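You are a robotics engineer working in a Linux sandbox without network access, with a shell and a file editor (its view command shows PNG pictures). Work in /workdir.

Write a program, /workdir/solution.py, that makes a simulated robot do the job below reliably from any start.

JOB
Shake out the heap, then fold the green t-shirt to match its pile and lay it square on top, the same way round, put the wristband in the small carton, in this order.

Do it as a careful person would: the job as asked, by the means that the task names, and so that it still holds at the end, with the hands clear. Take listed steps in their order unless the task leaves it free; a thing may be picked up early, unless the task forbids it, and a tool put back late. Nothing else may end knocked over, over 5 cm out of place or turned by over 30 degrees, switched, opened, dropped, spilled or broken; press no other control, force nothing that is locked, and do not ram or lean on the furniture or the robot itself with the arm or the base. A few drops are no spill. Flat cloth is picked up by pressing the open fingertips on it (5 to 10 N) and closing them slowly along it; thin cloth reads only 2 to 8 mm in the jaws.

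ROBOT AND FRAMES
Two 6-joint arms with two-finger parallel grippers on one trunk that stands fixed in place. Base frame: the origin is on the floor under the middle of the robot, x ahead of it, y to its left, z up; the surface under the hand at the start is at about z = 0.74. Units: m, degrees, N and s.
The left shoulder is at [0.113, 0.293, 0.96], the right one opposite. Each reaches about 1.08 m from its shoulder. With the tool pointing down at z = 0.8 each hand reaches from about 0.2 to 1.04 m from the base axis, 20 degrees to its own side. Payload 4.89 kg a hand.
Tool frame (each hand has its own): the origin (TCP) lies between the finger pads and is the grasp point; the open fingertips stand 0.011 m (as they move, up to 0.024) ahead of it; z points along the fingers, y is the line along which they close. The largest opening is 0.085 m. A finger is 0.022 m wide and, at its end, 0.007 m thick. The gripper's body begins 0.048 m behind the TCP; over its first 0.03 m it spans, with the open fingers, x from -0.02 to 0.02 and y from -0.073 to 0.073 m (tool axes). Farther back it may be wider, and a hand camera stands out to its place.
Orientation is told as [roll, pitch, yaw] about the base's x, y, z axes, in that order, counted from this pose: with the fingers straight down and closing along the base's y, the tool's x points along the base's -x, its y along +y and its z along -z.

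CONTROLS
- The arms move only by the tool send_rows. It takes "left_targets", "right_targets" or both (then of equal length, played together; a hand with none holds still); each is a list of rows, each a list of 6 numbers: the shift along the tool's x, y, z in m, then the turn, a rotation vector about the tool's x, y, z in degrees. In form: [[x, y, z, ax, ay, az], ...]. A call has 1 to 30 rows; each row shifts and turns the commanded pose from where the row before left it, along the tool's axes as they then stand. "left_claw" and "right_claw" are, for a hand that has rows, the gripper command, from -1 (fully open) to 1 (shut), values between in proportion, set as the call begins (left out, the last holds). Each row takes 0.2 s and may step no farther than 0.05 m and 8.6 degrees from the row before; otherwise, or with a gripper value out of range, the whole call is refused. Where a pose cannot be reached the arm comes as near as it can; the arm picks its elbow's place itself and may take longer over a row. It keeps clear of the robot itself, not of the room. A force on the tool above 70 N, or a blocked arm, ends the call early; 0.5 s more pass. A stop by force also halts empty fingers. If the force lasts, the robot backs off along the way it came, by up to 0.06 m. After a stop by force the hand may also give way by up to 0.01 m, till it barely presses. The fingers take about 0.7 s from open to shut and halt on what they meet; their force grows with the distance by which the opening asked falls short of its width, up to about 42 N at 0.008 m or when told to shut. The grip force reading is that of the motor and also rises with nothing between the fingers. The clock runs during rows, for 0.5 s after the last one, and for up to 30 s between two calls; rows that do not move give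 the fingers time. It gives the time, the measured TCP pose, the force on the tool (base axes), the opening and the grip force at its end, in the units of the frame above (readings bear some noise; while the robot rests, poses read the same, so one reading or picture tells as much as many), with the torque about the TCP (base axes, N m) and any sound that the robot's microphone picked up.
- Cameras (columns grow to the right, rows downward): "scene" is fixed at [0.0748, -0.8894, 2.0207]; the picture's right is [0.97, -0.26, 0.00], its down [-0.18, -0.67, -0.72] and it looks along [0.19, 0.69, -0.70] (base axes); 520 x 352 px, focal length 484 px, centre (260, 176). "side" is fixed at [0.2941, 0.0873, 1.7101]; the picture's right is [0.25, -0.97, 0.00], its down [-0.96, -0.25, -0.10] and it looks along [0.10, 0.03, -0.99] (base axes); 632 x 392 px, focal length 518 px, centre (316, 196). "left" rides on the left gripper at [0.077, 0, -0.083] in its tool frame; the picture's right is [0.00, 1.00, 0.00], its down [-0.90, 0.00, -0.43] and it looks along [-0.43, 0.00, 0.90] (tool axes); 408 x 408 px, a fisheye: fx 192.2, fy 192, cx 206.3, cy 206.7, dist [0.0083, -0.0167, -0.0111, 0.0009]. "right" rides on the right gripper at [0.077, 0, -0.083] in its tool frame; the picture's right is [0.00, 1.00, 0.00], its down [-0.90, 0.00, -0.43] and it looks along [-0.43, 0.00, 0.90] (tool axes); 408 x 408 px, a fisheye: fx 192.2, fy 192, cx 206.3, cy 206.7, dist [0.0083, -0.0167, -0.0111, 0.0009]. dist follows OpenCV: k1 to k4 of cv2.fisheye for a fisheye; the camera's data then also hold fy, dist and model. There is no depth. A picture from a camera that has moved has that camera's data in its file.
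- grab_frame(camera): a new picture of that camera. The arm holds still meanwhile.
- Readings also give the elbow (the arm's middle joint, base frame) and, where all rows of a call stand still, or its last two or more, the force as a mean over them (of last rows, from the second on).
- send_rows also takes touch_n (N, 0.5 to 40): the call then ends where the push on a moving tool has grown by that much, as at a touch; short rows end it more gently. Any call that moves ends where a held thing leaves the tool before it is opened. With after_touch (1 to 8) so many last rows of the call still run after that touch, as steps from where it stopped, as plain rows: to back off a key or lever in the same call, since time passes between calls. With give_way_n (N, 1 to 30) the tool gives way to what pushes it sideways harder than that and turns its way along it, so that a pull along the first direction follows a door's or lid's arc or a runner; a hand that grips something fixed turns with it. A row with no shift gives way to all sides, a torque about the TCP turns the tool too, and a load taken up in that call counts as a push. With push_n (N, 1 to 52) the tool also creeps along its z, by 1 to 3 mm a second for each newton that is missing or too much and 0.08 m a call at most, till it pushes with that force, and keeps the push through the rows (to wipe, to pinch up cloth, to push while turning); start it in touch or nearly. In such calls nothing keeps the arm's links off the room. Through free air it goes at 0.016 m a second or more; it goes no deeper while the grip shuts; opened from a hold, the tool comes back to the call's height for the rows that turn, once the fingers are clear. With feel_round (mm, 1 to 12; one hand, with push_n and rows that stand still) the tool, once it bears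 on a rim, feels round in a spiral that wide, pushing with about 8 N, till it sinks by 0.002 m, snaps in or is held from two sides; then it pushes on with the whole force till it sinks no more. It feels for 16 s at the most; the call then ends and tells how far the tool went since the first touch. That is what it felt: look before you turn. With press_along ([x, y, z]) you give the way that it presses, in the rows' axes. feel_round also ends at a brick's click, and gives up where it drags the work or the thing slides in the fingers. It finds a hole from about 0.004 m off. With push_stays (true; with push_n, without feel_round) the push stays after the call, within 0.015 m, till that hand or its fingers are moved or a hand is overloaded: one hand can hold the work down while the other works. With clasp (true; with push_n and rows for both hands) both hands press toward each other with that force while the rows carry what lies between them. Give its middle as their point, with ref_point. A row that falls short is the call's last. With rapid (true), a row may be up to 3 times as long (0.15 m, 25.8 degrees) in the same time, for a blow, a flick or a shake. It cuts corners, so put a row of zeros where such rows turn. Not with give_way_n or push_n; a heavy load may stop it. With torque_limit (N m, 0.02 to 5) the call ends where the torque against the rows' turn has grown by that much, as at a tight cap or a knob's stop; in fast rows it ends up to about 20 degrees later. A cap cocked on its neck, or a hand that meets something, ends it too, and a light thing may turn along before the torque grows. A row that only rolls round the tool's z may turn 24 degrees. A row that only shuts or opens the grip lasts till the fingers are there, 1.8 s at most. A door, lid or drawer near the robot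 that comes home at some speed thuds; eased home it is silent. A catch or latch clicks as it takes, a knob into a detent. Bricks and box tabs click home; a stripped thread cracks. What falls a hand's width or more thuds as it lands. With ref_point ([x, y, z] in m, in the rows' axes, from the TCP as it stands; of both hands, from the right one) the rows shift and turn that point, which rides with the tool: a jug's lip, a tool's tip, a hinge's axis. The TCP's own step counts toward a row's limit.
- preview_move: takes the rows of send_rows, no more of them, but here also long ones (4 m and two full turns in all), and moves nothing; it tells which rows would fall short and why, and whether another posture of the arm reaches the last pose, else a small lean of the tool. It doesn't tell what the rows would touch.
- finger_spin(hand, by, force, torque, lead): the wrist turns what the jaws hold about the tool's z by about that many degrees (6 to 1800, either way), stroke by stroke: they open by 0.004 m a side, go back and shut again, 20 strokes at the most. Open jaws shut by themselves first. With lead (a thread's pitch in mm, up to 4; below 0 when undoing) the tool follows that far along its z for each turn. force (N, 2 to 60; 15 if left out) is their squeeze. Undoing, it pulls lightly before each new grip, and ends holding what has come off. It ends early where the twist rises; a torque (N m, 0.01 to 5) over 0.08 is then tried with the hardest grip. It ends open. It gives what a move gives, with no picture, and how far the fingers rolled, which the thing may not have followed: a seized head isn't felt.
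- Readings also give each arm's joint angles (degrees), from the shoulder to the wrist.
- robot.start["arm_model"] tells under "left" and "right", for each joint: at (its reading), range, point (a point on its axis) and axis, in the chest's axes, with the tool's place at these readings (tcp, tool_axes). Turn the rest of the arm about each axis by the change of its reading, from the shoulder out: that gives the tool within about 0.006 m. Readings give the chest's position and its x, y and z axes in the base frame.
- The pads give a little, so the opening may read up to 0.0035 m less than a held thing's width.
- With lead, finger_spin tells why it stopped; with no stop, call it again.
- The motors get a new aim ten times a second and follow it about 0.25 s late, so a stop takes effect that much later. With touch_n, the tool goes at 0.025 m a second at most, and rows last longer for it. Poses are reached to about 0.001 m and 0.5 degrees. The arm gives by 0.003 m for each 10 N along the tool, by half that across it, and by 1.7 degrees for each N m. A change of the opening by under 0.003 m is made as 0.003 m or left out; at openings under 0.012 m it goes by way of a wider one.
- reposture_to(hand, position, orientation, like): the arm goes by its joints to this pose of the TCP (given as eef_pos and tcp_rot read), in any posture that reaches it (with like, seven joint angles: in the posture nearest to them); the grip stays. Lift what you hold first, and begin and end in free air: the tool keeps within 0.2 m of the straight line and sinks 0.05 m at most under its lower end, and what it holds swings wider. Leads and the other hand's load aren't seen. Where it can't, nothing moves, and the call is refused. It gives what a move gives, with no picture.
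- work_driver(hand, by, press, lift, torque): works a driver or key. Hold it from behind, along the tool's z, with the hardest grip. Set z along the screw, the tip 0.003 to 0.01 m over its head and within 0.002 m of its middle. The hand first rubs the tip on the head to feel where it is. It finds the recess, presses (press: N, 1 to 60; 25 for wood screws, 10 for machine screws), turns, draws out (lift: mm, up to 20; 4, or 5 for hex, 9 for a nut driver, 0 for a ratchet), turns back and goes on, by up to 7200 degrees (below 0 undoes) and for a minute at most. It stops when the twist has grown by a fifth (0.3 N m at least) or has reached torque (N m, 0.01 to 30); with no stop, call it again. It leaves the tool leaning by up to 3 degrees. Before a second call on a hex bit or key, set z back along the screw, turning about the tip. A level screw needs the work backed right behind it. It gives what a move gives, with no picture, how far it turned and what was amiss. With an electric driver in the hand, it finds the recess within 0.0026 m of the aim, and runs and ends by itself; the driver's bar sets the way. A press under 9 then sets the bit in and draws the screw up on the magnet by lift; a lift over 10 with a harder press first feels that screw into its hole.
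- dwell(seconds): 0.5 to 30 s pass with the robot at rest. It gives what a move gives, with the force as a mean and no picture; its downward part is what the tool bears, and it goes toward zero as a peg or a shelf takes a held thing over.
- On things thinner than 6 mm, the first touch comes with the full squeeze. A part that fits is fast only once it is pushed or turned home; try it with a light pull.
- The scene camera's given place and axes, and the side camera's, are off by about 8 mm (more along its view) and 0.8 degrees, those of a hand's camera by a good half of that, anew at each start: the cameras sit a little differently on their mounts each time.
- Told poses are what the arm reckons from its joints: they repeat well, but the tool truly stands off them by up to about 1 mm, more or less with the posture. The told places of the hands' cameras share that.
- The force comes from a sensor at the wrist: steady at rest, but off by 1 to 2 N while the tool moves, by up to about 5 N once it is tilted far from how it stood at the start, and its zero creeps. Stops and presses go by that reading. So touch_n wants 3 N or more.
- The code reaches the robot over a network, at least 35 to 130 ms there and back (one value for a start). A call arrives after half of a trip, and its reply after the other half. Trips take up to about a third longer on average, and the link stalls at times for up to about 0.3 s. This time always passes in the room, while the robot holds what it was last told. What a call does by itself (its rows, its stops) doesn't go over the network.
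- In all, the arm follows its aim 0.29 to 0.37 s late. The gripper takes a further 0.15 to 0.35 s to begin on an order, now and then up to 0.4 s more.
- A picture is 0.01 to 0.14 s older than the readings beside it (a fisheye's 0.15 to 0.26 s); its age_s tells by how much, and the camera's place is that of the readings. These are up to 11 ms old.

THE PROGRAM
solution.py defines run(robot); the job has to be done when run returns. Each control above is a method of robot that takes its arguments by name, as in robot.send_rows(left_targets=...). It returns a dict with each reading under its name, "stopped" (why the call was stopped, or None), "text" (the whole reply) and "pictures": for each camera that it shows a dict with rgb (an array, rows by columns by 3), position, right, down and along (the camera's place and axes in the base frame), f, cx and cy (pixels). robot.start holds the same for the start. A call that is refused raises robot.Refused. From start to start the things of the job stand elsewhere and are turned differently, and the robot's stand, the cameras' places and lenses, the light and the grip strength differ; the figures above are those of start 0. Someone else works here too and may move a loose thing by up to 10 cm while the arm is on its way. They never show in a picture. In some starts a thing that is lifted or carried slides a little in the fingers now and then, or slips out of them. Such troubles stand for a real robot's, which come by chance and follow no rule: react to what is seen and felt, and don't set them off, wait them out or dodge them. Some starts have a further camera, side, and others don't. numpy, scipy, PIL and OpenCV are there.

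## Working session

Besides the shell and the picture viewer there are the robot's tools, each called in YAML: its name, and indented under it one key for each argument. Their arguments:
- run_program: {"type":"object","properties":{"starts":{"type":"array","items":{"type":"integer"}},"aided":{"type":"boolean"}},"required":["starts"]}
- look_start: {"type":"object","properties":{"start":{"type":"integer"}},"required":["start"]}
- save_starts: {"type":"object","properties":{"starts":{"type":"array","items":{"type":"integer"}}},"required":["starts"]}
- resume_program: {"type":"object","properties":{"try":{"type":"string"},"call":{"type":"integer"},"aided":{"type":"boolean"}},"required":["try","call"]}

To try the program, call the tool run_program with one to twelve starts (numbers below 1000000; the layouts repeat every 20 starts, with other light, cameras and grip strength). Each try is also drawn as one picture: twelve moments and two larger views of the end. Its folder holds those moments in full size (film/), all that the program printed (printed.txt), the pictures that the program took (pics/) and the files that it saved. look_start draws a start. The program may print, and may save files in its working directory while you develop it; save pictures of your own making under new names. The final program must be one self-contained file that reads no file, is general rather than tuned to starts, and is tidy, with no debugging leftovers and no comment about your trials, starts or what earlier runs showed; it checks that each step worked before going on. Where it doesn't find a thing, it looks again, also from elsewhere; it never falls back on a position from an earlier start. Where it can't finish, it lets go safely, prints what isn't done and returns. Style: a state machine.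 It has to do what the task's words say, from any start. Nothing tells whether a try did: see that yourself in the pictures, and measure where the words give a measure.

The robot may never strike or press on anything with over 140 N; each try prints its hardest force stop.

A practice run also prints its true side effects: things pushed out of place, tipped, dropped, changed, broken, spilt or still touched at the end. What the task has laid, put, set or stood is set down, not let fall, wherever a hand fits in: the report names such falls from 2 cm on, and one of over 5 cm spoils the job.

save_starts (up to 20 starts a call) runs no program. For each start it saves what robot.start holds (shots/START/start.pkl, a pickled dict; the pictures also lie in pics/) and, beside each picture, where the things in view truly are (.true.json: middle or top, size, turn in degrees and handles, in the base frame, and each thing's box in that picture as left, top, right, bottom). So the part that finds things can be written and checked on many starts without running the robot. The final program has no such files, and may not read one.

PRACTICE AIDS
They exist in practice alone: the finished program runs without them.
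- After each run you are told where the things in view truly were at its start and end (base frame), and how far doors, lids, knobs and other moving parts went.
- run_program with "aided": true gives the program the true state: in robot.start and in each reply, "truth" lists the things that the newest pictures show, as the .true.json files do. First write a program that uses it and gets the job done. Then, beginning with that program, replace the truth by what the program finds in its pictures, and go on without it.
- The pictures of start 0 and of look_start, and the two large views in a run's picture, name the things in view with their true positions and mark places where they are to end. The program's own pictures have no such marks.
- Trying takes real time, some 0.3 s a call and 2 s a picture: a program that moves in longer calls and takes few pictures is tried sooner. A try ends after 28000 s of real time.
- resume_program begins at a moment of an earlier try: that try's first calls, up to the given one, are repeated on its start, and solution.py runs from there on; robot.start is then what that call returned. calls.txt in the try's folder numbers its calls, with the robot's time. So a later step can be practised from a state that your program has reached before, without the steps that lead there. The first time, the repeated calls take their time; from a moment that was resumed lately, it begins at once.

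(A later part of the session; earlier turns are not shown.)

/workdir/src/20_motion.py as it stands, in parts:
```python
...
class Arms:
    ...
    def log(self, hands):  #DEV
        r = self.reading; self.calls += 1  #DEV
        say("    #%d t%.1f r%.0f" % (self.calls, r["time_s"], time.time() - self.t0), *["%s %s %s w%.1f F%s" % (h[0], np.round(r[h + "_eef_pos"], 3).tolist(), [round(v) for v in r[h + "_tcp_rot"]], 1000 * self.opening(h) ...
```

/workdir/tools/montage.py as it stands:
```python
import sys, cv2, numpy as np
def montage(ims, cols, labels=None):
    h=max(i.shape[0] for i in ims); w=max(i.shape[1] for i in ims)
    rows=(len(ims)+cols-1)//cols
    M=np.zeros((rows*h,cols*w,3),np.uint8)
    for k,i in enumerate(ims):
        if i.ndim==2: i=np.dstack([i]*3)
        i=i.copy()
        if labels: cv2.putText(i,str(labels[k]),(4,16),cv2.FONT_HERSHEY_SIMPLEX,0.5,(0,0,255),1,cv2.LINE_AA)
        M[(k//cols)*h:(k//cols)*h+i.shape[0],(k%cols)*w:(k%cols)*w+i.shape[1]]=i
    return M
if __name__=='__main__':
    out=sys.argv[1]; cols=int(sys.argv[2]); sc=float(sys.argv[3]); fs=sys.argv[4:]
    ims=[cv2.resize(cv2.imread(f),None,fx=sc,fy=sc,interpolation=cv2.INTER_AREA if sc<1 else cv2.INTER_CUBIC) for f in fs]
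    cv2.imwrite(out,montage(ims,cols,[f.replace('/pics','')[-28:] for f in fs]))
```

View /workdir/tmp/m.png

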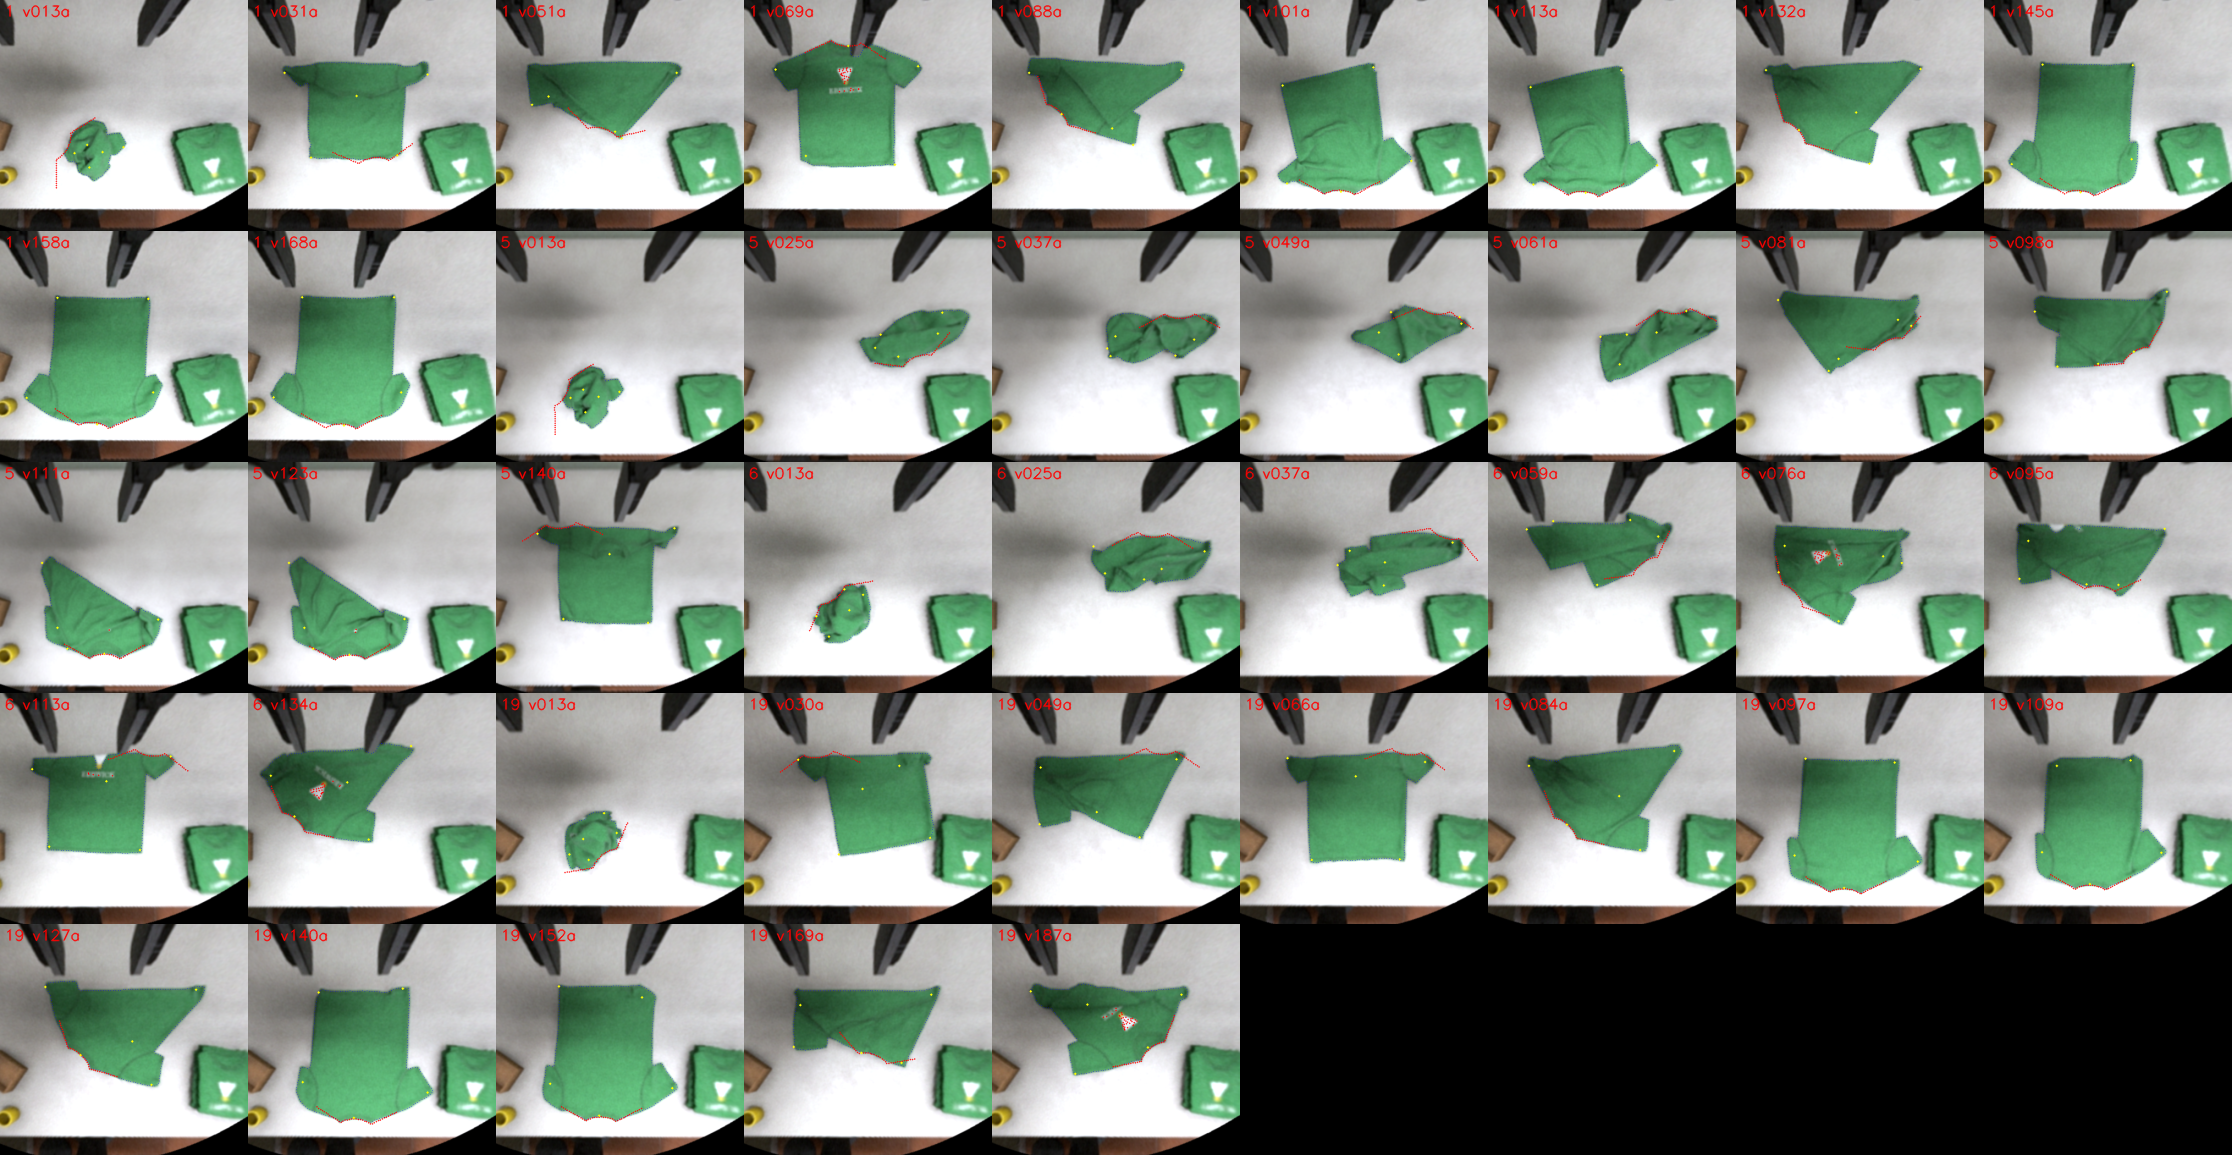

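```bash
cd /workdir; for s in 0 1 10 11 13 14 16 18; do echo "--- $s"; grep -E '^(strip|package|sticks|beyond|TRUE|lean|room)' runs/018_start$s/log.txt | cut -c1-330; done; ls runs/018_start0 runs/018_start0/pics | head -100
```

```text
--- 0
room {'table': np.float64(0.73988), 'near': 0.24199999868869781, 'far': 1.0419999986886979, 'left': 0.5400000214576721} middle -0.03627525305149121 left 0.2577385604820677 pile top 0.768
strip [ 0.535 -0.057] -0.3 [0.197 0.471] 0.929
package [ 0.415 -0.051] 0.0 [0.198 0.239] 0.931
sticks [0.002 0.002 0.006 0.008]
lean 5
beyond l f r n [0.001 0.013 0.01  0.026] sticks [0.004 0.006 0.006 0.003] print 978 [ 0.002 -0.03 ]
TRUE pile [0.438, -0.453, 0.771] -7.0 centre [-5, -9] corners [[-87, -116], [-115, 106], [83, 126], [93, -109]] neck [-16, 127] z 0.797 0.821 0.776 own [[56, 72], [-58, 68], [-40, 29], [-66, 44]]
--- 1
room {'table': np.float64(0.73858), 'near': 0.23999999463558197, 'far': 1.039999994635582, 'left': 0.550000011920929} middle -0.03344453155691579 left 0.23619052191634332 pile top 0.779
strip [ 0.539 -0.028] -2.8 [0.209 0.488] 0.905
package [ 0.422 -0.023] -1.0 [0.204 0.249] 0.941
sticks [0.001 0.002 0.001 0.007]
lean 5
beyond l f r n [0.01  0.017 0.012 0.016] sticks [0.009 0.007 0.007 0.001] print 1002 [-0.005 -0.023]
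TRUE pile [0.425, -0.43, 0.771] 15.0 centre [-2, -9] corners [[97, -114], [-87, -116], [-110, 109], [84, 126]] neck [-27, 126] z 0.794 0.818 0.777 own [[58, 76], [-84, 76], [11, 21], [-42, 50]]
--- 10
room {'table': np.float64(0.7397400000000001), 'near': 0.23199999332427979, 'far': 1.0319999933242798, 'left': 0.5419999957084656} middle -0.04837683344808144 left 0.2524145568635422 pile top 0.783
strip [ 0.526 -0.036] 0.6 [0.204 0.473] 0.925
package [ 0.415 -0.04 ] 0.8 [0.214 0.236] 0.944
sticks [0.003 0.003 0.002 0.005]
lean 5
beyond l f r n [0.003 0.013 0.015 0.017] sticks [0.007 0.008 0.008 0.005] print 1004 [-0.004 -0.032]
TRUE pile [0.411, -0.462, 0.771] 6.0 centre [-2, -9] corners [[95, -108], [-91, -122], [-104, 104], [106, 80]] neck [-14, 121] z 0.795 0.823 0.783 own [[60, 91], [-93, 89], [54, 36], [-48, 30]]
--- 11
room {'table': np.float64(0.7395499999999999), 'near': 0.23000000417232513, 'far': 1.0300000041723252, 'left': 0.5299999713897705} middle -0.07528616244383492 left 0.2034276326738231 pile top 0.786
strip [ 0.523 -0.063] 6.5 [0.21 0.49] 0.943
package [ 0.411 -0.072] 7.1 [0.214 0.239] 0.948
sticks [0.002 0.002 0.003 0.006]
lean 5
beyond l f r n [0.023 0.013 0.028 0.012] sticks [0.011 0.01  0.013 0.002] print 947 [ 0.005 -0.036]
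TRUE pile [0.404, -0.452, 0.771] -1.0 centre [-1, -9] corners [[107, -105], [-94, -118], [-102, 113], [124, 95]] neck [-8, 121] z 0.793 0.816 0.784 own [[94, 96], [-125, 77], [30, 26], [-29, 15]]
--- 13
room {'table': np.float64(0.7397800000000001), 'near': 0.28200000524520874, 'far': 1.0820000052452088, 'left': 0.6359999775886536} middle 0.05422077068724991 left 0.33622963735434536 pile top 0.768
strip [0.572 0.057] 8.8 [0.213 0.492] 0.886
package [0.459 0.044] 4.5 [0.204 0.23 ] 0.919
sticks [0.001 0.003 0.008 0.007]
lean 5
beyond l f r n [0.004 0.013 0.016 0.01 ] sticks [0.003 0.007 0.01  0.002] print 1040 [ 0.01 -0.03]
TRUE pile [0.441, -0.336, 0.771] -3.0 centre [-1, 2] corners [[-84, -108], [-116, 111], [83, 127], [103, -98]] neck [-7, 125] z 0.796 0.817 0.776 own [[60, 110], [-83, 95], [-34, 30], [-56, 35]]
--- 14
room {'table': np.float64(0.73975), 'near': 0.23600000143051147, 'far': 1.0360000014305115, 'left': 0.5339999794960022} middle -0.034460741220357624 left 0.23084907140524755 pile top 0.776
strip [ 0.534 -0.026] 0.8 [0.206 0.485] 0.945
package [ 0.413 -0.023] -0.1 [0.206 0.241] 0.937
sticks [0.    0.    0.002 0.011]
lean 5
beyond l f r n [0.006 0.007 0.008 0.03 ] sticks [0.003 0.01  0.005 0.006] print 973 [ 0.008 -0.036]
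TRUE pile [0.437, -0.42, 0.771] -7.0 centre [1, -22] corners [[-95, -124], [-107, 95], [102, 104], [104, -119]] neck [5, 112] z 0.795 0.818 0.783 own [[49, 55], [-97, 48], [36, 38], [-47, 19]]
--- 16
room {'table': np.float64(0.7398300000000001), 'near': 0.23399999737739563, 'far': 1.0339999973773957, 'left': 0.5360000133514404} middle -0.04584008522531838 left 0.22142644634906172 pile top 0.762
strip [ 0.532 -0.059] -1.2 [0.207 0.484] 0.929
package [ 0.419 -0.057] 1.9 [0.2   0.229] 0.938
sticks [0.002 0.003 0.003 0.008]
lean 5
beyond l f r n [0.021 0.039 0.027 0.005] sticks [0.012 0.008 0.012 0.005] print 954 [ 0.018 -0.013]
TRUE pile [0.453, -0.419, 0.771] 22.0 centre [-11, -30] corners [[101, -131], [-95, -140], [-136, 68], [95, 91]] neck [-14, 94] z 0.793 0.815 0.783 own [[22, 57], [-109, 34], [0, 35], [-44, 24]]
--- 18
room {'table': np.float64(0.73943), 'near': 0.24199999868869781, 'far': 1.0419999986886979, 'left': 0.5419999957084656} middle -0.04487471608017213 left 0.23247375906275491 pile top 0.776
strip [ 0.544 -0.05 ] -4.7 [0.216 0.484] 0.916
package [ 0.425 -0.046] 0.0 [0.224 0.25 ] 0.911
sticks [0.006 0.004 0.001 0.008]
lean 5
beyond l f r n [0.02  0.02  0.032 0.017] sticks [0.01  0.004 0.008 0.004] print 977 [-0.019 -0.016]
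TRUE pile [0.422, -0.423, 0.771] 3.0 centre [-13, -1] corners [[-92, -119], [-140, 99], [64, 144], [107, -91]] neck [-57, 130] z 0.793 0.818 0.77 own [[125, 78], [-80, 74], [-12, 54], [-59, 67]]
runs/018_start0:
calls.txt
ck_000.pkl
ck_010.pkl
ck_013.pkl
ck_022.pkl
ck_025.pkl
ck_032.pkl
ck_042.pkl
ck_045.pkl
ck_055.pkl
ck_058.pkl
ck_067.pkl
ck_076.pkl
ck_084.pkl
ck_099.pkl
ck_101.pkl
ck_112.pkl
film
film.png
log.txt
pics
printed.txt
solution.py
v013.png
v013a.png
v020.png
v025.png
v025a.png
v032.png
v045.png
v045a.png
v058.png
v058a.png
v058g.png
v067.png
v067g.png
v076.png
v077.png
v089.png
v089p.png
v101i.png
v104carton.png
v105wristband.png
v108wristband.png
v115carton.png
v122carton.png
v123wristband.png

runs/018_start0/pics:
000_left.json
000_left.png
000_right.json
000_right.png
000_scene.json
000_scene.png
000_side.json
000_side.png
003_left.json
003_left.png
004_right.json
004_right.png
008_right.json
008_right.png
014_right.json
014_right.png
015_left.json
015_left.png
024_left.json
024_left.png
029_right.json
029_right.png
030_left.json
030_left.png
040_left.json
040_left.png
056_right.json
056_right.png
057_left.json
057_left.png
073_right.json
073_right.png
074_left.json
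074_left.png
086_left.json
086_left.png
097_left.json
097_left.png
098_left.json
098_left.png
108_right.json
108_right.png
112_right.json
112_right.png
119_left.json
119_left.png
120_right.json
120_right.png
126_right.json
126_right.png
```

```bash
cd /workdir; python tmp/t16.py 018 0 1 10 11 13 14 16 18; python - <<'E'
import cv2,glob,sys
sys.path.insert(0,'tools')
from montage import montage
ims=[];lab=[]
for s in (0,1,10,11,13,14,16,18):
    d=f'runs/018_start{s}'
    for suffix,box in (('p',(200,390,160,350)),('i',(180,370,340,530))):
        f=sorted(glob.glob(d+f'/v*{suffix}.png'))[0]
        ims.append(cv2.resize(cv2.imread(f)[box[0]:box[1],box[2]:box[3]],(475,475),interpolation=cv2.INTER_CUBIC)); lab.append(f'{s} {suffix}')
cv2.imwrite('tmp/m.png',montage(ims,4,lab))
E
```

```text
40
```

View /workdir/tmp/m.png

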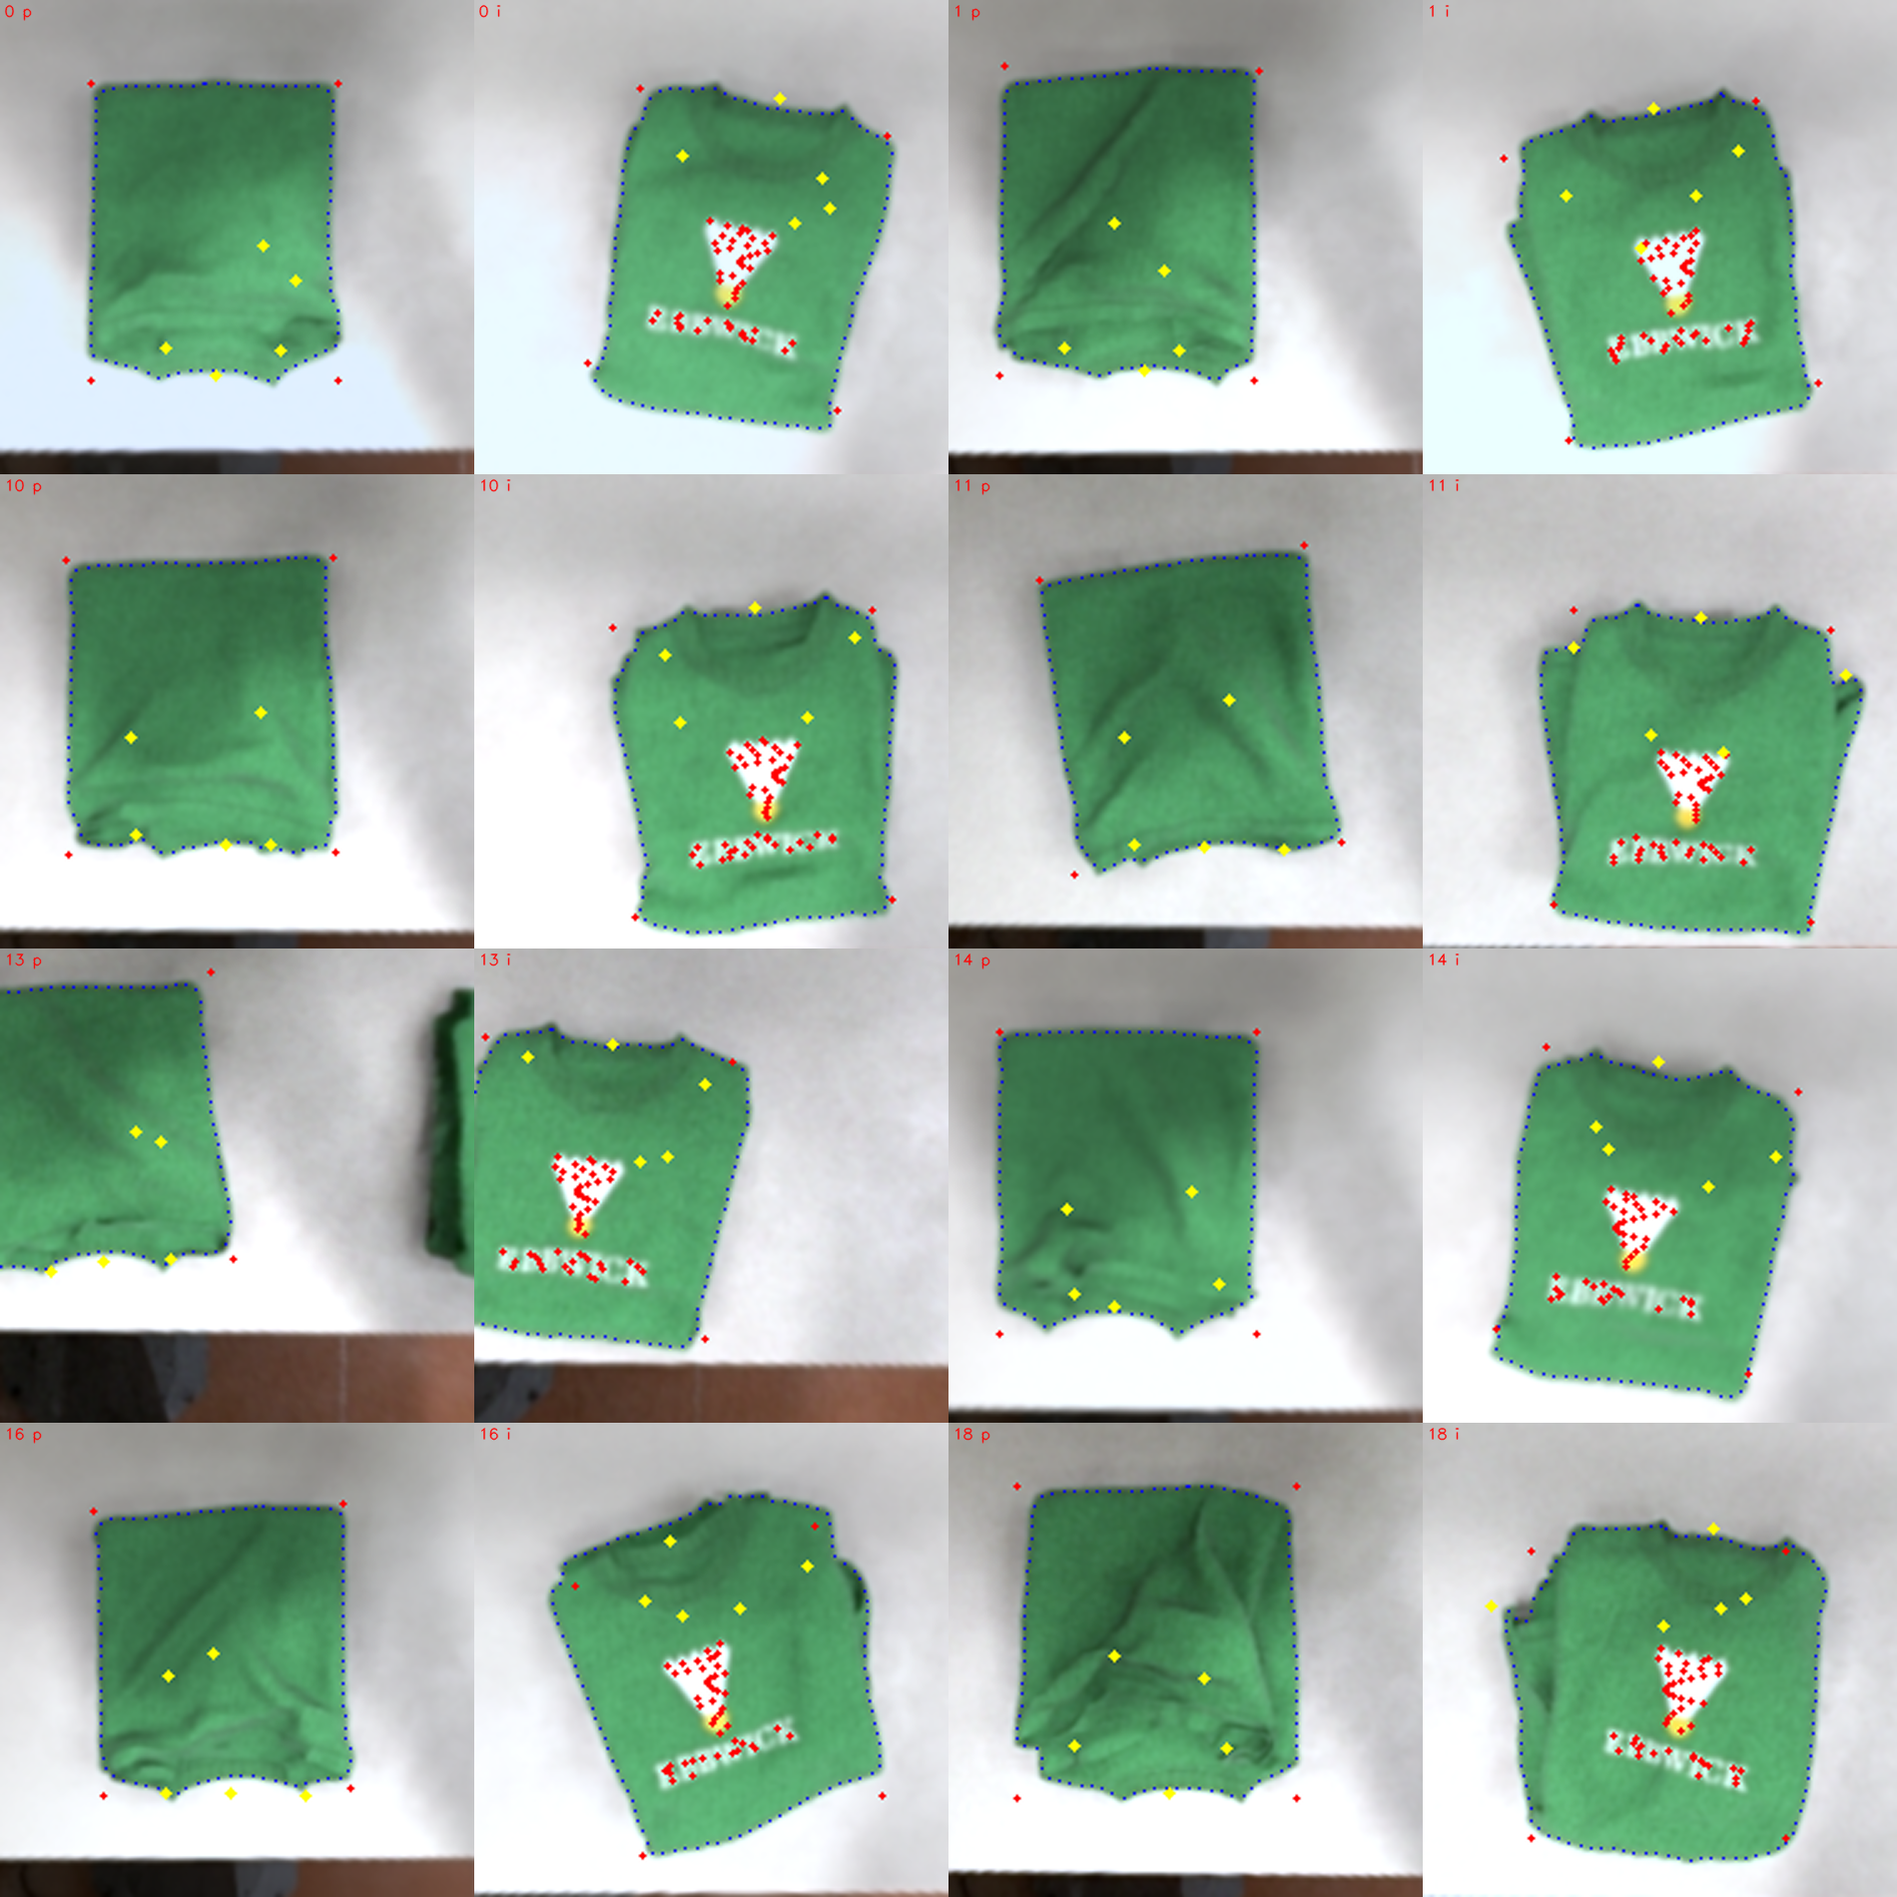

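```bash
cd /workdir; cat > tmp/t20.py <<'E'
# transitions: what each hand held in pull_apart, and what assess made of it
import sys,glob,re,numpy as np
for d in sorted(glob.glob(f'/workdir/runs/{sys.argv[1]}_*'),key=lambda d:int(d.split('start')[1])):
    L=open(d+'/log.txt').read().split('\n')
    blocks=[];cur=None
    for l in L:
        if l.startswith('=='): cur=[l]; blocks.append(cur)
        elif cur is not None: cur.append(l)
    print(d.split('/')[-1])
    for k,b in enumerate(blocks):
        name=b[0].split()[1]
        if name!='assess': continue
        prev=blocks[k-1]; pn=prev[0].split()[1]; nxt=blocks[k+1][0].split()[1] if k+1<len(blocks) else '-'
        T=[l for l in b if l.strip().startswith('truth')]
        a=[l for l in b if l.startswith('assess')]; f=[l for l in b if l.startswith('flat?')]
        if not a: continue
        t=eval(T[0].strip()[6:]) if T else {}
        held=''
        if pn in('pull_apart','shake') and 'own_corners' in t:
            m=[l for l in prev if l.startswith('    #')][-2]
            for h in 'rl':
                g=re.search(h+r' (\[[^\]]*\])',m)
                if g:
                    p=np.array(eval(g.group(1)))[:2]; c=np.array(t['own_corners'])[:,:2]; dd=np.linalg.norm(c-p,axis=1)
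                    held+=' %s:%s(%2d)'%(h,['H0','H1','S1','S0'][dd.argmin()],100*dd.min())
        line=[l for l in blocks[k-1 if pn=='shake' else k-2] if l.startswith('line')] if pn in('pull_apart','shake') else []
        print('  %-10s %-18s %-10s open %.2f | %s -> %s %s'%(pn,held,line[0] if line else '',t.get('lies_open',0),a[0][7:].replace('costs ','').replace('face_up ',''),nxt,f[0] if f else ''))
E
python tmp/t20.py 018
```

```text
018_start0
  survey                                   open 0.16 | area 0.028 [0.69 0.63 1.  ] 3.7 [0.47  0.081] 242 False -> shake 
  shake       r:S0(15)          line 0.338 open 0.32 | area 0.057 [0.34 0.71 1.  ] 2.73 [ 0.571 -0.274] 15 False -> shake 
  pull_apart  r:H1( 1) l:S0( 3) line 0.479 open 0.58 | area 0.101 [0.28 0.48 0.29] 1.6 [0.565 0.043] -41 False -> spread 
  spread                                   open 0.91 | area 0.161 [0.42 0.39 0.44] 2.09 [ 0.291 -0.051] 3 False -> fold_side flat? -1 [0.334 0.33  0.327] 0.01 [1.2  0.68]
018_start1
  survey                                   open 0.16 | area 0.029 [0.67 0.64 1.  ] 3.66 [0.469 0.09 ] 241 False -> shake 
  pull_apart  r:S1( 1) l:S0( 0) line 0.478 open 0.70 | area 0.129 [0.44 0.62 0.82] 2.77 [ 0.412 -0.137] 6 False -> shake 
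  pull_apart  r:H0( 0) l:S1(12) line 0.477 open 0.56 | area 0.100 [0.52 0.55 0.91] 3.01 [ 0.519 -0.066] -17 False -> shake 
  pull_apart  r:S1( 2) l:S0( 1) line 0.489 open 0.90 | area 0.165 [0.54 0.51 0.14] 2.26 [ 0.849 -0.051] 175 True -> shake 
  pull_apart  r:H1( 1) l:S0( 3) line 0.529 open 0.57 | area 0.104 [0.4  0.72 0.32] 2.25 [0.584 0.085] -44 False -> spread 
  spread                                   open 0.84 | area 0.153 [0.25 0.53 0.47] 1.75 [ 0.293 -0.04 ] -1 False -> spread flat? 10 [0.323 0.335 0.349] 0.028 [0.5 0.9]
  spread                                   open 0.83 | area 0.152 [0.25 0.55 0.4 ] 1.7 [ 0.289 -0.025] -3 False -> shake flat? 10 [0.32  0.335 0.35 ] 0.025 [0.57 0.76]
  pull_apart  r:H1( 0) l:S0( 0) line 0.506 open 0.70 | area 0.127 [0.25 0.19 0.28] 1.21 [0.519 0.108] -45 False -> spread 
  spread                                   open 0.91 | area 0.168 [0.4  0.41 0.43] 2.05 [ 0.292 -0.026] -4 False -> spread flat? -4 [0.342 0.337 0.341] -0.005 [1.24 0.54]
  spread                                   open 0.92 | area 0.171 [0.4  0.36 0.42] 1.97 [ 0.289 -0.02 ] -6 False -> fold_side flat? -4 [0.344 0.34  0.343] -0.001 [1.29 0.94]
  fold_side                                open 0.94 | area 0.173 [0.38 0.41 0.44] 1.99 [ 0.283 -0.017] -1 False -> fold_side flat? -3 [0.35  0.344 0.346] -0.001 [1.32 1.04]
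018_start5
  survey                                   open 0.16 | area 0.029 [0.66 0.63 1.  ] 3.62 [0.413 0.081] 242 False -> shake 
  shake       r:S0( 8)          line 0.369 open 0.28 | area 0.049 [0.55 0.65 0.54] 2.83 [ 0.528 -0.31 ] 22 False -> shake 
  shake       r:H1( 7)          line 0.377 open 0.32 | area 0.053 [0.4  0.86 0.82] 2.87 [ 0.699 -0.362] 180 False -> shake 
  shake       r:S0( 1)          line 0.38  open 0.27 | area 0.045 [0.58 0.81 0.73] 3.27 [ 0.715 -0.388] 173 False -> shake 
  shake       r:H1( 8)          line 0.405 open 0.33 | area 0.058 [0.46 0.68 0.58] 2.65 [ 0.716 -0.361] 183 False -> shake 
  pull_apart  r:S0( 8) l:H1( 1) line 0.414 open 0.50 | area 0.089 [0.53 0.92 0.74] 3.25 [ 0.589 -0.235] 23 False -> shake 
  pull_apart  r:S0( 4) l:H1( 3) line 0.44  open 0.53 | area 0.093 [0.32 0.37 0.39] 1.7 [ 0.548 -0.231] 33 False -> spread 
  spread                                   open 0.52 | area 0.092 [0.22 0.24 0.42] 1.33 [ 0.286 -0.06 ] 0 False -> spread 
  spread                                   open 0.53 | area 0.094 [0.23 0.29 0.3 ] 1.28 [ 0.283 -0.051] 1 False -> shake 
  pull_apart  r:S0( 1) l:S1( 0) line 0.481 open 0.71 | area 0.126 [0.47 0.57 0.92] 2.88 [0.776 0.083] 185 False -> shake 
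018_start6
  survey                                   open 0.17 | area 0.030 [0.44 0.9  0.94] 3.16 [ 0.517 -0.001] 218 False -> shake 
  shake       r:S0( 2)          line 0.401 open 0.34 | area 0.063 [0.62 0.42 0.51] 2.79 [ 0.743 -0.264] 178 False -> shake 
  shake       r:H1( 1)          line 0.41  open 0.37 | area 0.065 [0.63 0.97 0.49] 3.35 [ 0.741 -0.423] 160 False -> shake 
  pull_apart  r:S0(13) l:H1( 2) line 0.424 open 0.45 | area 0.080 [0.68 0.42 0.78] 3.25 [ 0.622 -0.251] 36 False -> shake 
  pull_apart  r:H0(10) l:S1( 5) line 0.443 open 0.63 | area 0.113 [0.65 0.46 0.56] 2.97 [0.515 0.116] -48 True -> shake 
  pull_apart  r:H0( 1) l:S1(16) line 0.481 open 0.58 | area 0.101 [0.55 0.45 0.91] 3.01 [ 0.535 -0.098] -5 False -> shake 
  pull_apart  r:S1( 3) l:S0( 2) line 0.475 open 0.73 | area 0.131 [0.56 0.94 0.69] 3.29 [ 0.788 -0.225] 172 False -> shake 
  pull_apart  r:H0( 8) l:S1( 5) line 0.464 open 0.67 | area 0.120 [0.34 0.54 0.28] 1.83 [0.531 0.156] -40 True -> shake 
018_start10
  survey                                   open 0.17 | area 0.028 [0.44 0.89 0.91] 3.13 [ 0.401 -0.067] 40 False -> shake 
  pull_apart  r:S0( 8) l:S1( 1) line 0.425 open 0.69 | area 0.122 [0.51 0.79 0.94] 3.26 [ 0.782 -0.187] 187 False -> shake 
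  pull_apart  r:H1( 6) l:S0( 4) line 0.467 open 0.66 | area 0.116 [0.62 0.72 0.21] 2.81 [0.509 0.074] -39 False -> shake 
  pull_apart  r:S1( 3) l:H0( 8) line 0.472 open 0.57 | area 0.099 [0.44 0.4  0.29] 2.01 [ 0.544 -0.151] 28 False -> spread 
  spread                                   open 0.95 | area 0.169 [0.37 0.43 0.33] 1.88 [ 0.277 -0.054] 1 False -> fold_side flat? 2 [0.335 0.336 0.336] 0.004 [1.15 1.41]
018_start11
  survey                                   open 0.17 | area 0.030 [0.47 0.88 0.92] 3.2 [ 0.521 -0.005] 219 False -> shake 
  pull_apart  r:S0( 2) l:H1( 2) line 0.41  open 0.68 | area 0.126 [0.36 0.23 0.76] 2.06 [ 0.496 -0.306] 42 True -> shake 
  pull_apart  r:H1( 1) l:S0( 9) line 0.464 open 0.53 | area 0.096 [0.46 0.7  0.39] 2.48 [0.55  0.032] -30 False -> shake 
  pull_apart  r:S1( 1) l:H0( 8) line 0.468 open 0.58 | area 0.105 [0.38 0.44 0.27] 1.87 [ 0.533 -0.162] 29 False -> spread 
  spread                                   open 0.93 | area 0.171 [0.24 0.33 0.35] 1.38 [ 0.279 -0.086] 3 False -> fold_side flat? 5 [0.341 0.336 0.326] -0.006 [0.89 1.54]
018_start13
  survey                                   open 0.16 | area 0.030 [0.69 0.64 1.  ] 3.69 [0.512 0.179] 241 False -> shake 
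  pull_apart  r:S1( 3) l:S0( 1) line 0.448 open 0.71 | area 0.130 [0.5  1.   0.68] 3.18 [ 0.832 -0.09 ] 168 False -> shake 
  pull_apart  r:H0( 2) l:S1(19) line 0.428 open 0.63 | area 0.112 [0.53 0.98 0.85] 3.4 [0.816 0.178] 179 False -> shake 
  pull_apart  r:S1( 1) l:H0( 6) line 0.436 open 0.72 | area 0.130 [0.2  0.31 0.21] 1.13 [ 0.553 -0.144] 48 False -> spread 
  spread                                   open 0.91 | area 0.167 [0.32 0.34 0.39] 1.7 [0.318 0.026] 6 False -> fold_side flat? 9 [0.34  0.332 0.322] -0.004 [1.19 0.74]
018_start14
  survey                                   open 0.16 | area 0.029 [0.71 0.8  1.  ] 3.94 [ 0.422 -0.141] 43 False -> shake 
  pull_apart  r:S1( 3) l:H0( 2) line 0.469 open 0.67 | area 0.122 [0.29 0.18 0.27] 1.32 [ 0.513 -0.23 ] 41 False -> spread 
  spread                                   open 0.94 | area 0.172 [0.25 0.28 0.27] 1.3 [ 0.286 -0.005] -6 False -> fold_side flat? 0 [0.344 0.338 0.326] -0.007 [1.25 1.41]
018_start15
  survey                                   open 0.17 | area 0.029 [0.6  0.86 0.89] 3.53 [ 0.357 -0.068] 43 False -> shake 
  shake       r:S0( 4)          line 0.383 open 0.32 | area 0.059 [0.52 0.69 0.72] 2.98 [ 0.707 -0.179] 190 False -> shake 
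  pull_apart  r:S1( 1) l:H0( 3) line 0.49  open 0.60 | area 0.108 [0.5  0.43 0.61] 2.56 [ 0.481 -0.15 ] 21 False -> shake 
  pull_apart  r:S0( 2) l:H1( 2) line 0.479 open 0.63 | area 0.115 [0.26 0.22 0.31] 1.3 [ 0.526 -0.201] 40 True -> shake 
  pull_apart  r:H1( 4) l:S0( 0) line 0.445 open 0.65 | area 0.118 [0.36 0.27 0.24] 1.58 [0.505 0.079] -39 False -> spread 
  spread                                   open 0.93 | area 0.169 [0.3  0.48 0.3 ] 1.7 [ 0.287 -0.041] -2 False -> fold_side flat? -1 [0.336 0.338 0.336] 0.001 [0.94 1.28]
018_start16
  survey                                   open 0.17 | area 0.029 [0.45 0.91 0.95] 3.2 [ 0.404 -0.074] 37 False -> shake 
  pull_apart  r:S0( 9) l:S1( 1) line 0.411 open 0.67 | area 0.119 [0.59 0.59 0.9 ] 3.27 [0.773 0.062] 192 False -> shake 
  pull_apart  r:H1( 5) l:S0( 0) line 0.472 open 0.59 | area 0.105 [0.32 0.24 0.22] 1.41 [0.527 0.077] -36 False -> spread 
  spread                                   open 0.91 | area 0.162 [0.26 0.31 0.34] 1.43 [ 0.282 -0.059] 1 False -> fold_side flat? -3 [0.336 0.333 0.336] 0.008 [0.61 1.12]
018_start18
  survey                                   open 0.16 | area 0.029 [0.67 0.63 1.  ] 3.64 [0.471 0.082] 241 False -> shake 
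  shake       r:S0(15)          line 0.337 open 0.31 | area 0.057 [0.58 0.76 0.58] 3.08 [ 0.781 -0.39 ] 174 False -> shake 
  pull_apart  r:H1( 2) l:S0( 0) line 0.503 open 0.58 | area 0.105 [0.19 0.23 0.31] 1.11 [0.548 0.056] -39 False -> spread 
  spread                                   open 0.92 | area 0.167 [0.45 0.59 0.35] 2.29 [ 0.295 -0.036] -6 False -> fold_side flat? -4 [0.335 0.335 0.337] 0.006 [0.97 1.36]
018_start19
  survey                                   open 0.17 | area 0.030 [0.43 0.89 0.95] 3.14 [ 0.4   -0.075] 39 False -> shake 
  pull_apart  r:S0( 8) l:S1( 1) line 0.429 open 0.67 | area 0.130 [0.49 0.55 0.99] 3.0 [0.781 0.05 ] 187 False -> shake 
  pull_apart  r:H1( 2) l:S0(21) line 0.456 open 0.64 | area 0.120 [0.56 0.93 0.7 ] 3.32 [ 0.794 -0.293] 175 False -> shake 
  pull_apart  r:S0( 1) l:S1( 2) line 0.48  open 0.78 | area 0.150 [0.55 0.9  0.52] 3.07 [ 0.792 -0.285] 172 False -> shake flat? -3 [0.353 0.359 0.527] 0.067 [0.   0.01]
  pull_apart  r:H1( 5) l:S0( 2) line 0.477 open 0.69 | area 0.131 [0.26 0.34 0.17] 1.29 [0.51  0.041] -42 False -> spread 
  spread                                   open 0.93 | area 0.175 [0.23 0.4  0.25] 1.33 [ 0.273 -0.076] -3 False -> spread flat? -3 [0.348 0.342 0.346] -0.013 [0.62 1.63]
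  spread                                   open 0.90 | area 0.172 [0.26 0.44 0.23] 1.47 [ 0.286 -0.065] -2 False -> shake flat? -2 [0.348 0.35  0.342] -0.007 [0.48 1.43]
  pull_apart  r:H1( 2) l:S0( 3) line 0.534 open 0.69 | area 0.132 [0.21 0.24 0.24] 1.12 [0.511 0.034] -44 False -> spread 
  spread                                   open 0.92 | area 0.175 [0.2  0.37 0.3 ] 1.29 [ 0.276 -0.071] -4 False -> spread flat? -4 [0.347 0.342 0.336] -0.014 [0.81 1.57]
  spread                                   open 0.94 | area 0.178 [0.18 0.44 0.22] 1.22 [ 0.283 -0.061] -1 False -> shake flat? -3 [0.349 0.343 0.35 ] -0.023 [0.69 1.56]
  pull_apart  r:H1( 0) l:S0(18) line 0.48  open 0.58 | area 0.108 [0.53 0.61 0.81] 3.01 [ 0.511 -0.147] -19 False -> shake 
  pull_apart  r:S0( 0) l:H1( 2) line 0.506 open 0.61 | area 0.113 [0.27 0.29 0.18] 1.27 [ 0.536 -0.264] 40 True -> shake 
```

```bash
cd /workdir; grep -A22 '^== stack' runs/018_start16/log.txt | cut -c1-250; grep -A14 '^== fold_hem' runs/018_start18/log.txt | cut -c1-250
```

```text
== stack t 173.7 calls 93
pile [ 0.426 -0.443] 14.0 [0.205 0.23 ] [([0.42, -0.437, 0.771], 15.0), ([0.43, -0.424, 0.75], 13.0)]
    #96 t176.8 r1711 l [0.514, 0.282, 1.098] [0, 0, 0] w19.6 F[-1, 0, -1] r [0.491, -0.047, 1.1] [0, 0, 0] w20.4 F[0, 0, -1] 
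   truth {'centre': [0.422, -0.054, 0.753], 'top_z': 0.789, 'own_corners': [[0.305, -0.013, 0.763], [0.302, -0.125, 0.751], [0.398, -0.014, 0.753], [0.415, -0.05, 0.755]], 'lies_open': 0.26, 'neck': [0.305, -0.065, 0.742]}
   truth {'centre': [0.422, -0.054, 0.753], 'top_z': 0.789, 'own_corners': [[0.305, -0.013, 0.763], [0.302, -0.125, 0.751], [0.398, -0.014, 0.753], [0.415, -0.05, 0.755]], 'lies_open': 0.26, 'neck': [0.305, -0.065, 0.742]}
package [ 0.419 -0.057] 1.9 [0.2   0.229] 0.938
sticks [0.002 0.003 0.003 0.008]
    #99 t181.1 r1726 l [0.517, 0.019, 0.769] [-1, 0, -88] w40.5 F[-2, 1, 12] r [0.526, -0.129, 0.77] [0, 0, 92] w41.6 F[-3, -1, 14] 
    #100 t182.8 r1752 l [0.517, 0.018, 0.77] [0, 0, -88] w6.4 F[-1, 0, 16] r [0.528, -0.128, 0.772] [0, -1, 92] w4.1 F[3, 0, 18] 
    #101 t187.4 r1797 l [0.545, -0.329, 1.02] [0, -20, -76] w6.0 F[-1, 1, 0] r [0.586, -0.481, 1.023] [0, 0, 104] w3.6 F[0, 1, 0] 
lean 5
    #102 t190.9 r1872 l [0.316, -0.385, 0.812] [-5, -26, -76] w6.0 F[-2, 1, 16] r [0.357, -0.538, 0.812] [5, 0, 104] w3.2 F[0, -1, 14] 
    #106 t195.2 r1998 l [0.314, -0.386, 0.814] [-5, -26, -76] w28.0 F[-2, 2, 1] r [0.356, -0.539, 0.812] [5, 1, 104] w28.4 F[-1, -1, 2] 
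    #107 t197.5 r2015 l [0.406, -0.363, 0.932] [0, -20, -76] w28.0 F[-2, 1, -1] r [0.446, -0.516, 0.934] [0, 0, 104] w28.4 F[-1, 0, 0] 
    #108 t200.1 r2019 l [0.559, 0.001, 1.148] [0, 0, 0] w28.0 F[-1, 0, -1] r [0.562, -0.457, 1.149] [0, 0, 0] w28.4 F[0, 0, -1] 
== inspect t 200.1 calls 108
   truth {'centre': [0.429, -0.441, 0.793], 'top_z': 0.815, 'own_corners': [[0.497, -0.377, 0.784], [0.525, -0.507, 0.765], [0.485, -0.406, 0.791], [0.492, -0.451, 0.795]], 'lies_open': 0.3, 'neck': [0.545, -0.397, 0.783]}
beyond l f r n [0.021 0.039 0.027 0.005] sticks [0.012 0.008 0.012 0.005] print 954 [ 0.018 -0.013]
TRUE pile [0.453, -0.419, 0.771] 22.0 centre [-11, -30] corners [[101, -131], [-95, -140], [-136, 68], [95, 91]] neck [-14, 94] z 0.793 0.815 0.783 own [[22, 57], [-109, 34], [0, 35], [-44, 24]]
== unstack t 200.1 calls 110
== fold_hem t 150.1 calls 74
   truth {'centre': [0.516, -0.049, 0.748], 'top_z': 0.774, 'own_corners': [[0.756, -0.01, 0.753], [0.773, -0.127, 0.747], [0.419, -0.009, 0.767], [0.388, -0.077, 0.747]], 'lies_open': 0.53, 'neck': [0.301, -0.045, 0.742]}
strip [ 0.544 -0.05 ] -4.7 [0.216 0.484] 0.916
    #76 t154.5 r1481 l [0.76, 0.007, 0.765] [0, 0, -95] w45.5 F[-1, 1, 8] r [0.766, -0.143, 0.766] [0, 0, 85] w45.1 F[0, -1, 8] 
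    #77 t156.3 r1501 l [0.76, 0.006, 0.768] [0, 0, -95] w3.7 F[-3, 0, 12] r [0.766, -0.142, 0.768] [0, 0, 85] w3.3 F[-2, -1, 12] 
    #78 t161.2 r1551 l [0.35, 0.041, 0.78] [25, 0, -95] w3.3 F[2, 0, 0] r [0.336, -0.108, 0.782] [-25, 0, 85] w3.0 F[2, 1, 0] 
    #79 t162.8 r1565 l [0.35, 0.041, 0.78] [25, 0, -95] w20.0 F[1, 0, 0] r [0.336, -0.108, 0.782] [-25, 0, 85] w20.0 F[1, 1, 0] 
    #80 t164.2 r1576 l [0.316, 0.044, 0.83] [25, 0, -95] w20.4 F[1, 0, -1] r [0.302, -0.105, 0.831] [-25, 0, 85] w20.0 F[1, 0, 0] 
    #81 t165.5 r1580 l [0.355, 0.04, 0.879] [0, 0, -94] w20.4 F[0, 0, 0] r [0.341, -0.108, 0.882] [0, 0, 86] w20.0 F[0, 0, 0] 
    #82 t168.9 r1583 l [0.563, 0.002, 1.147] [0, 0, 0] w20.4 F[-1, 0, 0] r [0.561, -0.456, 1.148] [0, 0, 0] w20.0 F[1, 0, 0] 
== stack t 168.9 calls 82
pile [ 0.423 -0.428] 0.0 [0.208 0.23 ] [([0.423, -0.423, 0.771], 3.0), ([0.433, -0.417, 0.75], 1.0)]
    #85 t172.9 r1586 l [0.523, 0.282, 1.097] [0, 0, 0] w20.4 F[0, 0, 0] r [0.492, -0.047, 1.098] [0, 0, 0] w20.0 F[0, 0, 0] 
   truth {'centre': [0.437, -0.042, 0.753], 'top_z': 0.793, 'own_corners': [[0.342, 0.02, 0.759], [0.34, -0.102, 0.775], [0.413, -0.011, 0.76], [0.395, -0.084, 0.746]], 'lies_open': 0.29, 'neck': [0.305, -0.056, 0.742]}
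   truth {'centre': [0.437, -0.042, 0.753], 'top_z': 0.793, 'own_corners': [[0.342, 0.02, 0.759], [0.34, -0.102, 0.775], [0.413, -0.011, 0.76], [0.395, -0.084, 0.746]], 'lies_open': 0.29, 'neck': [0.305, -0.056, 0.742]}
```

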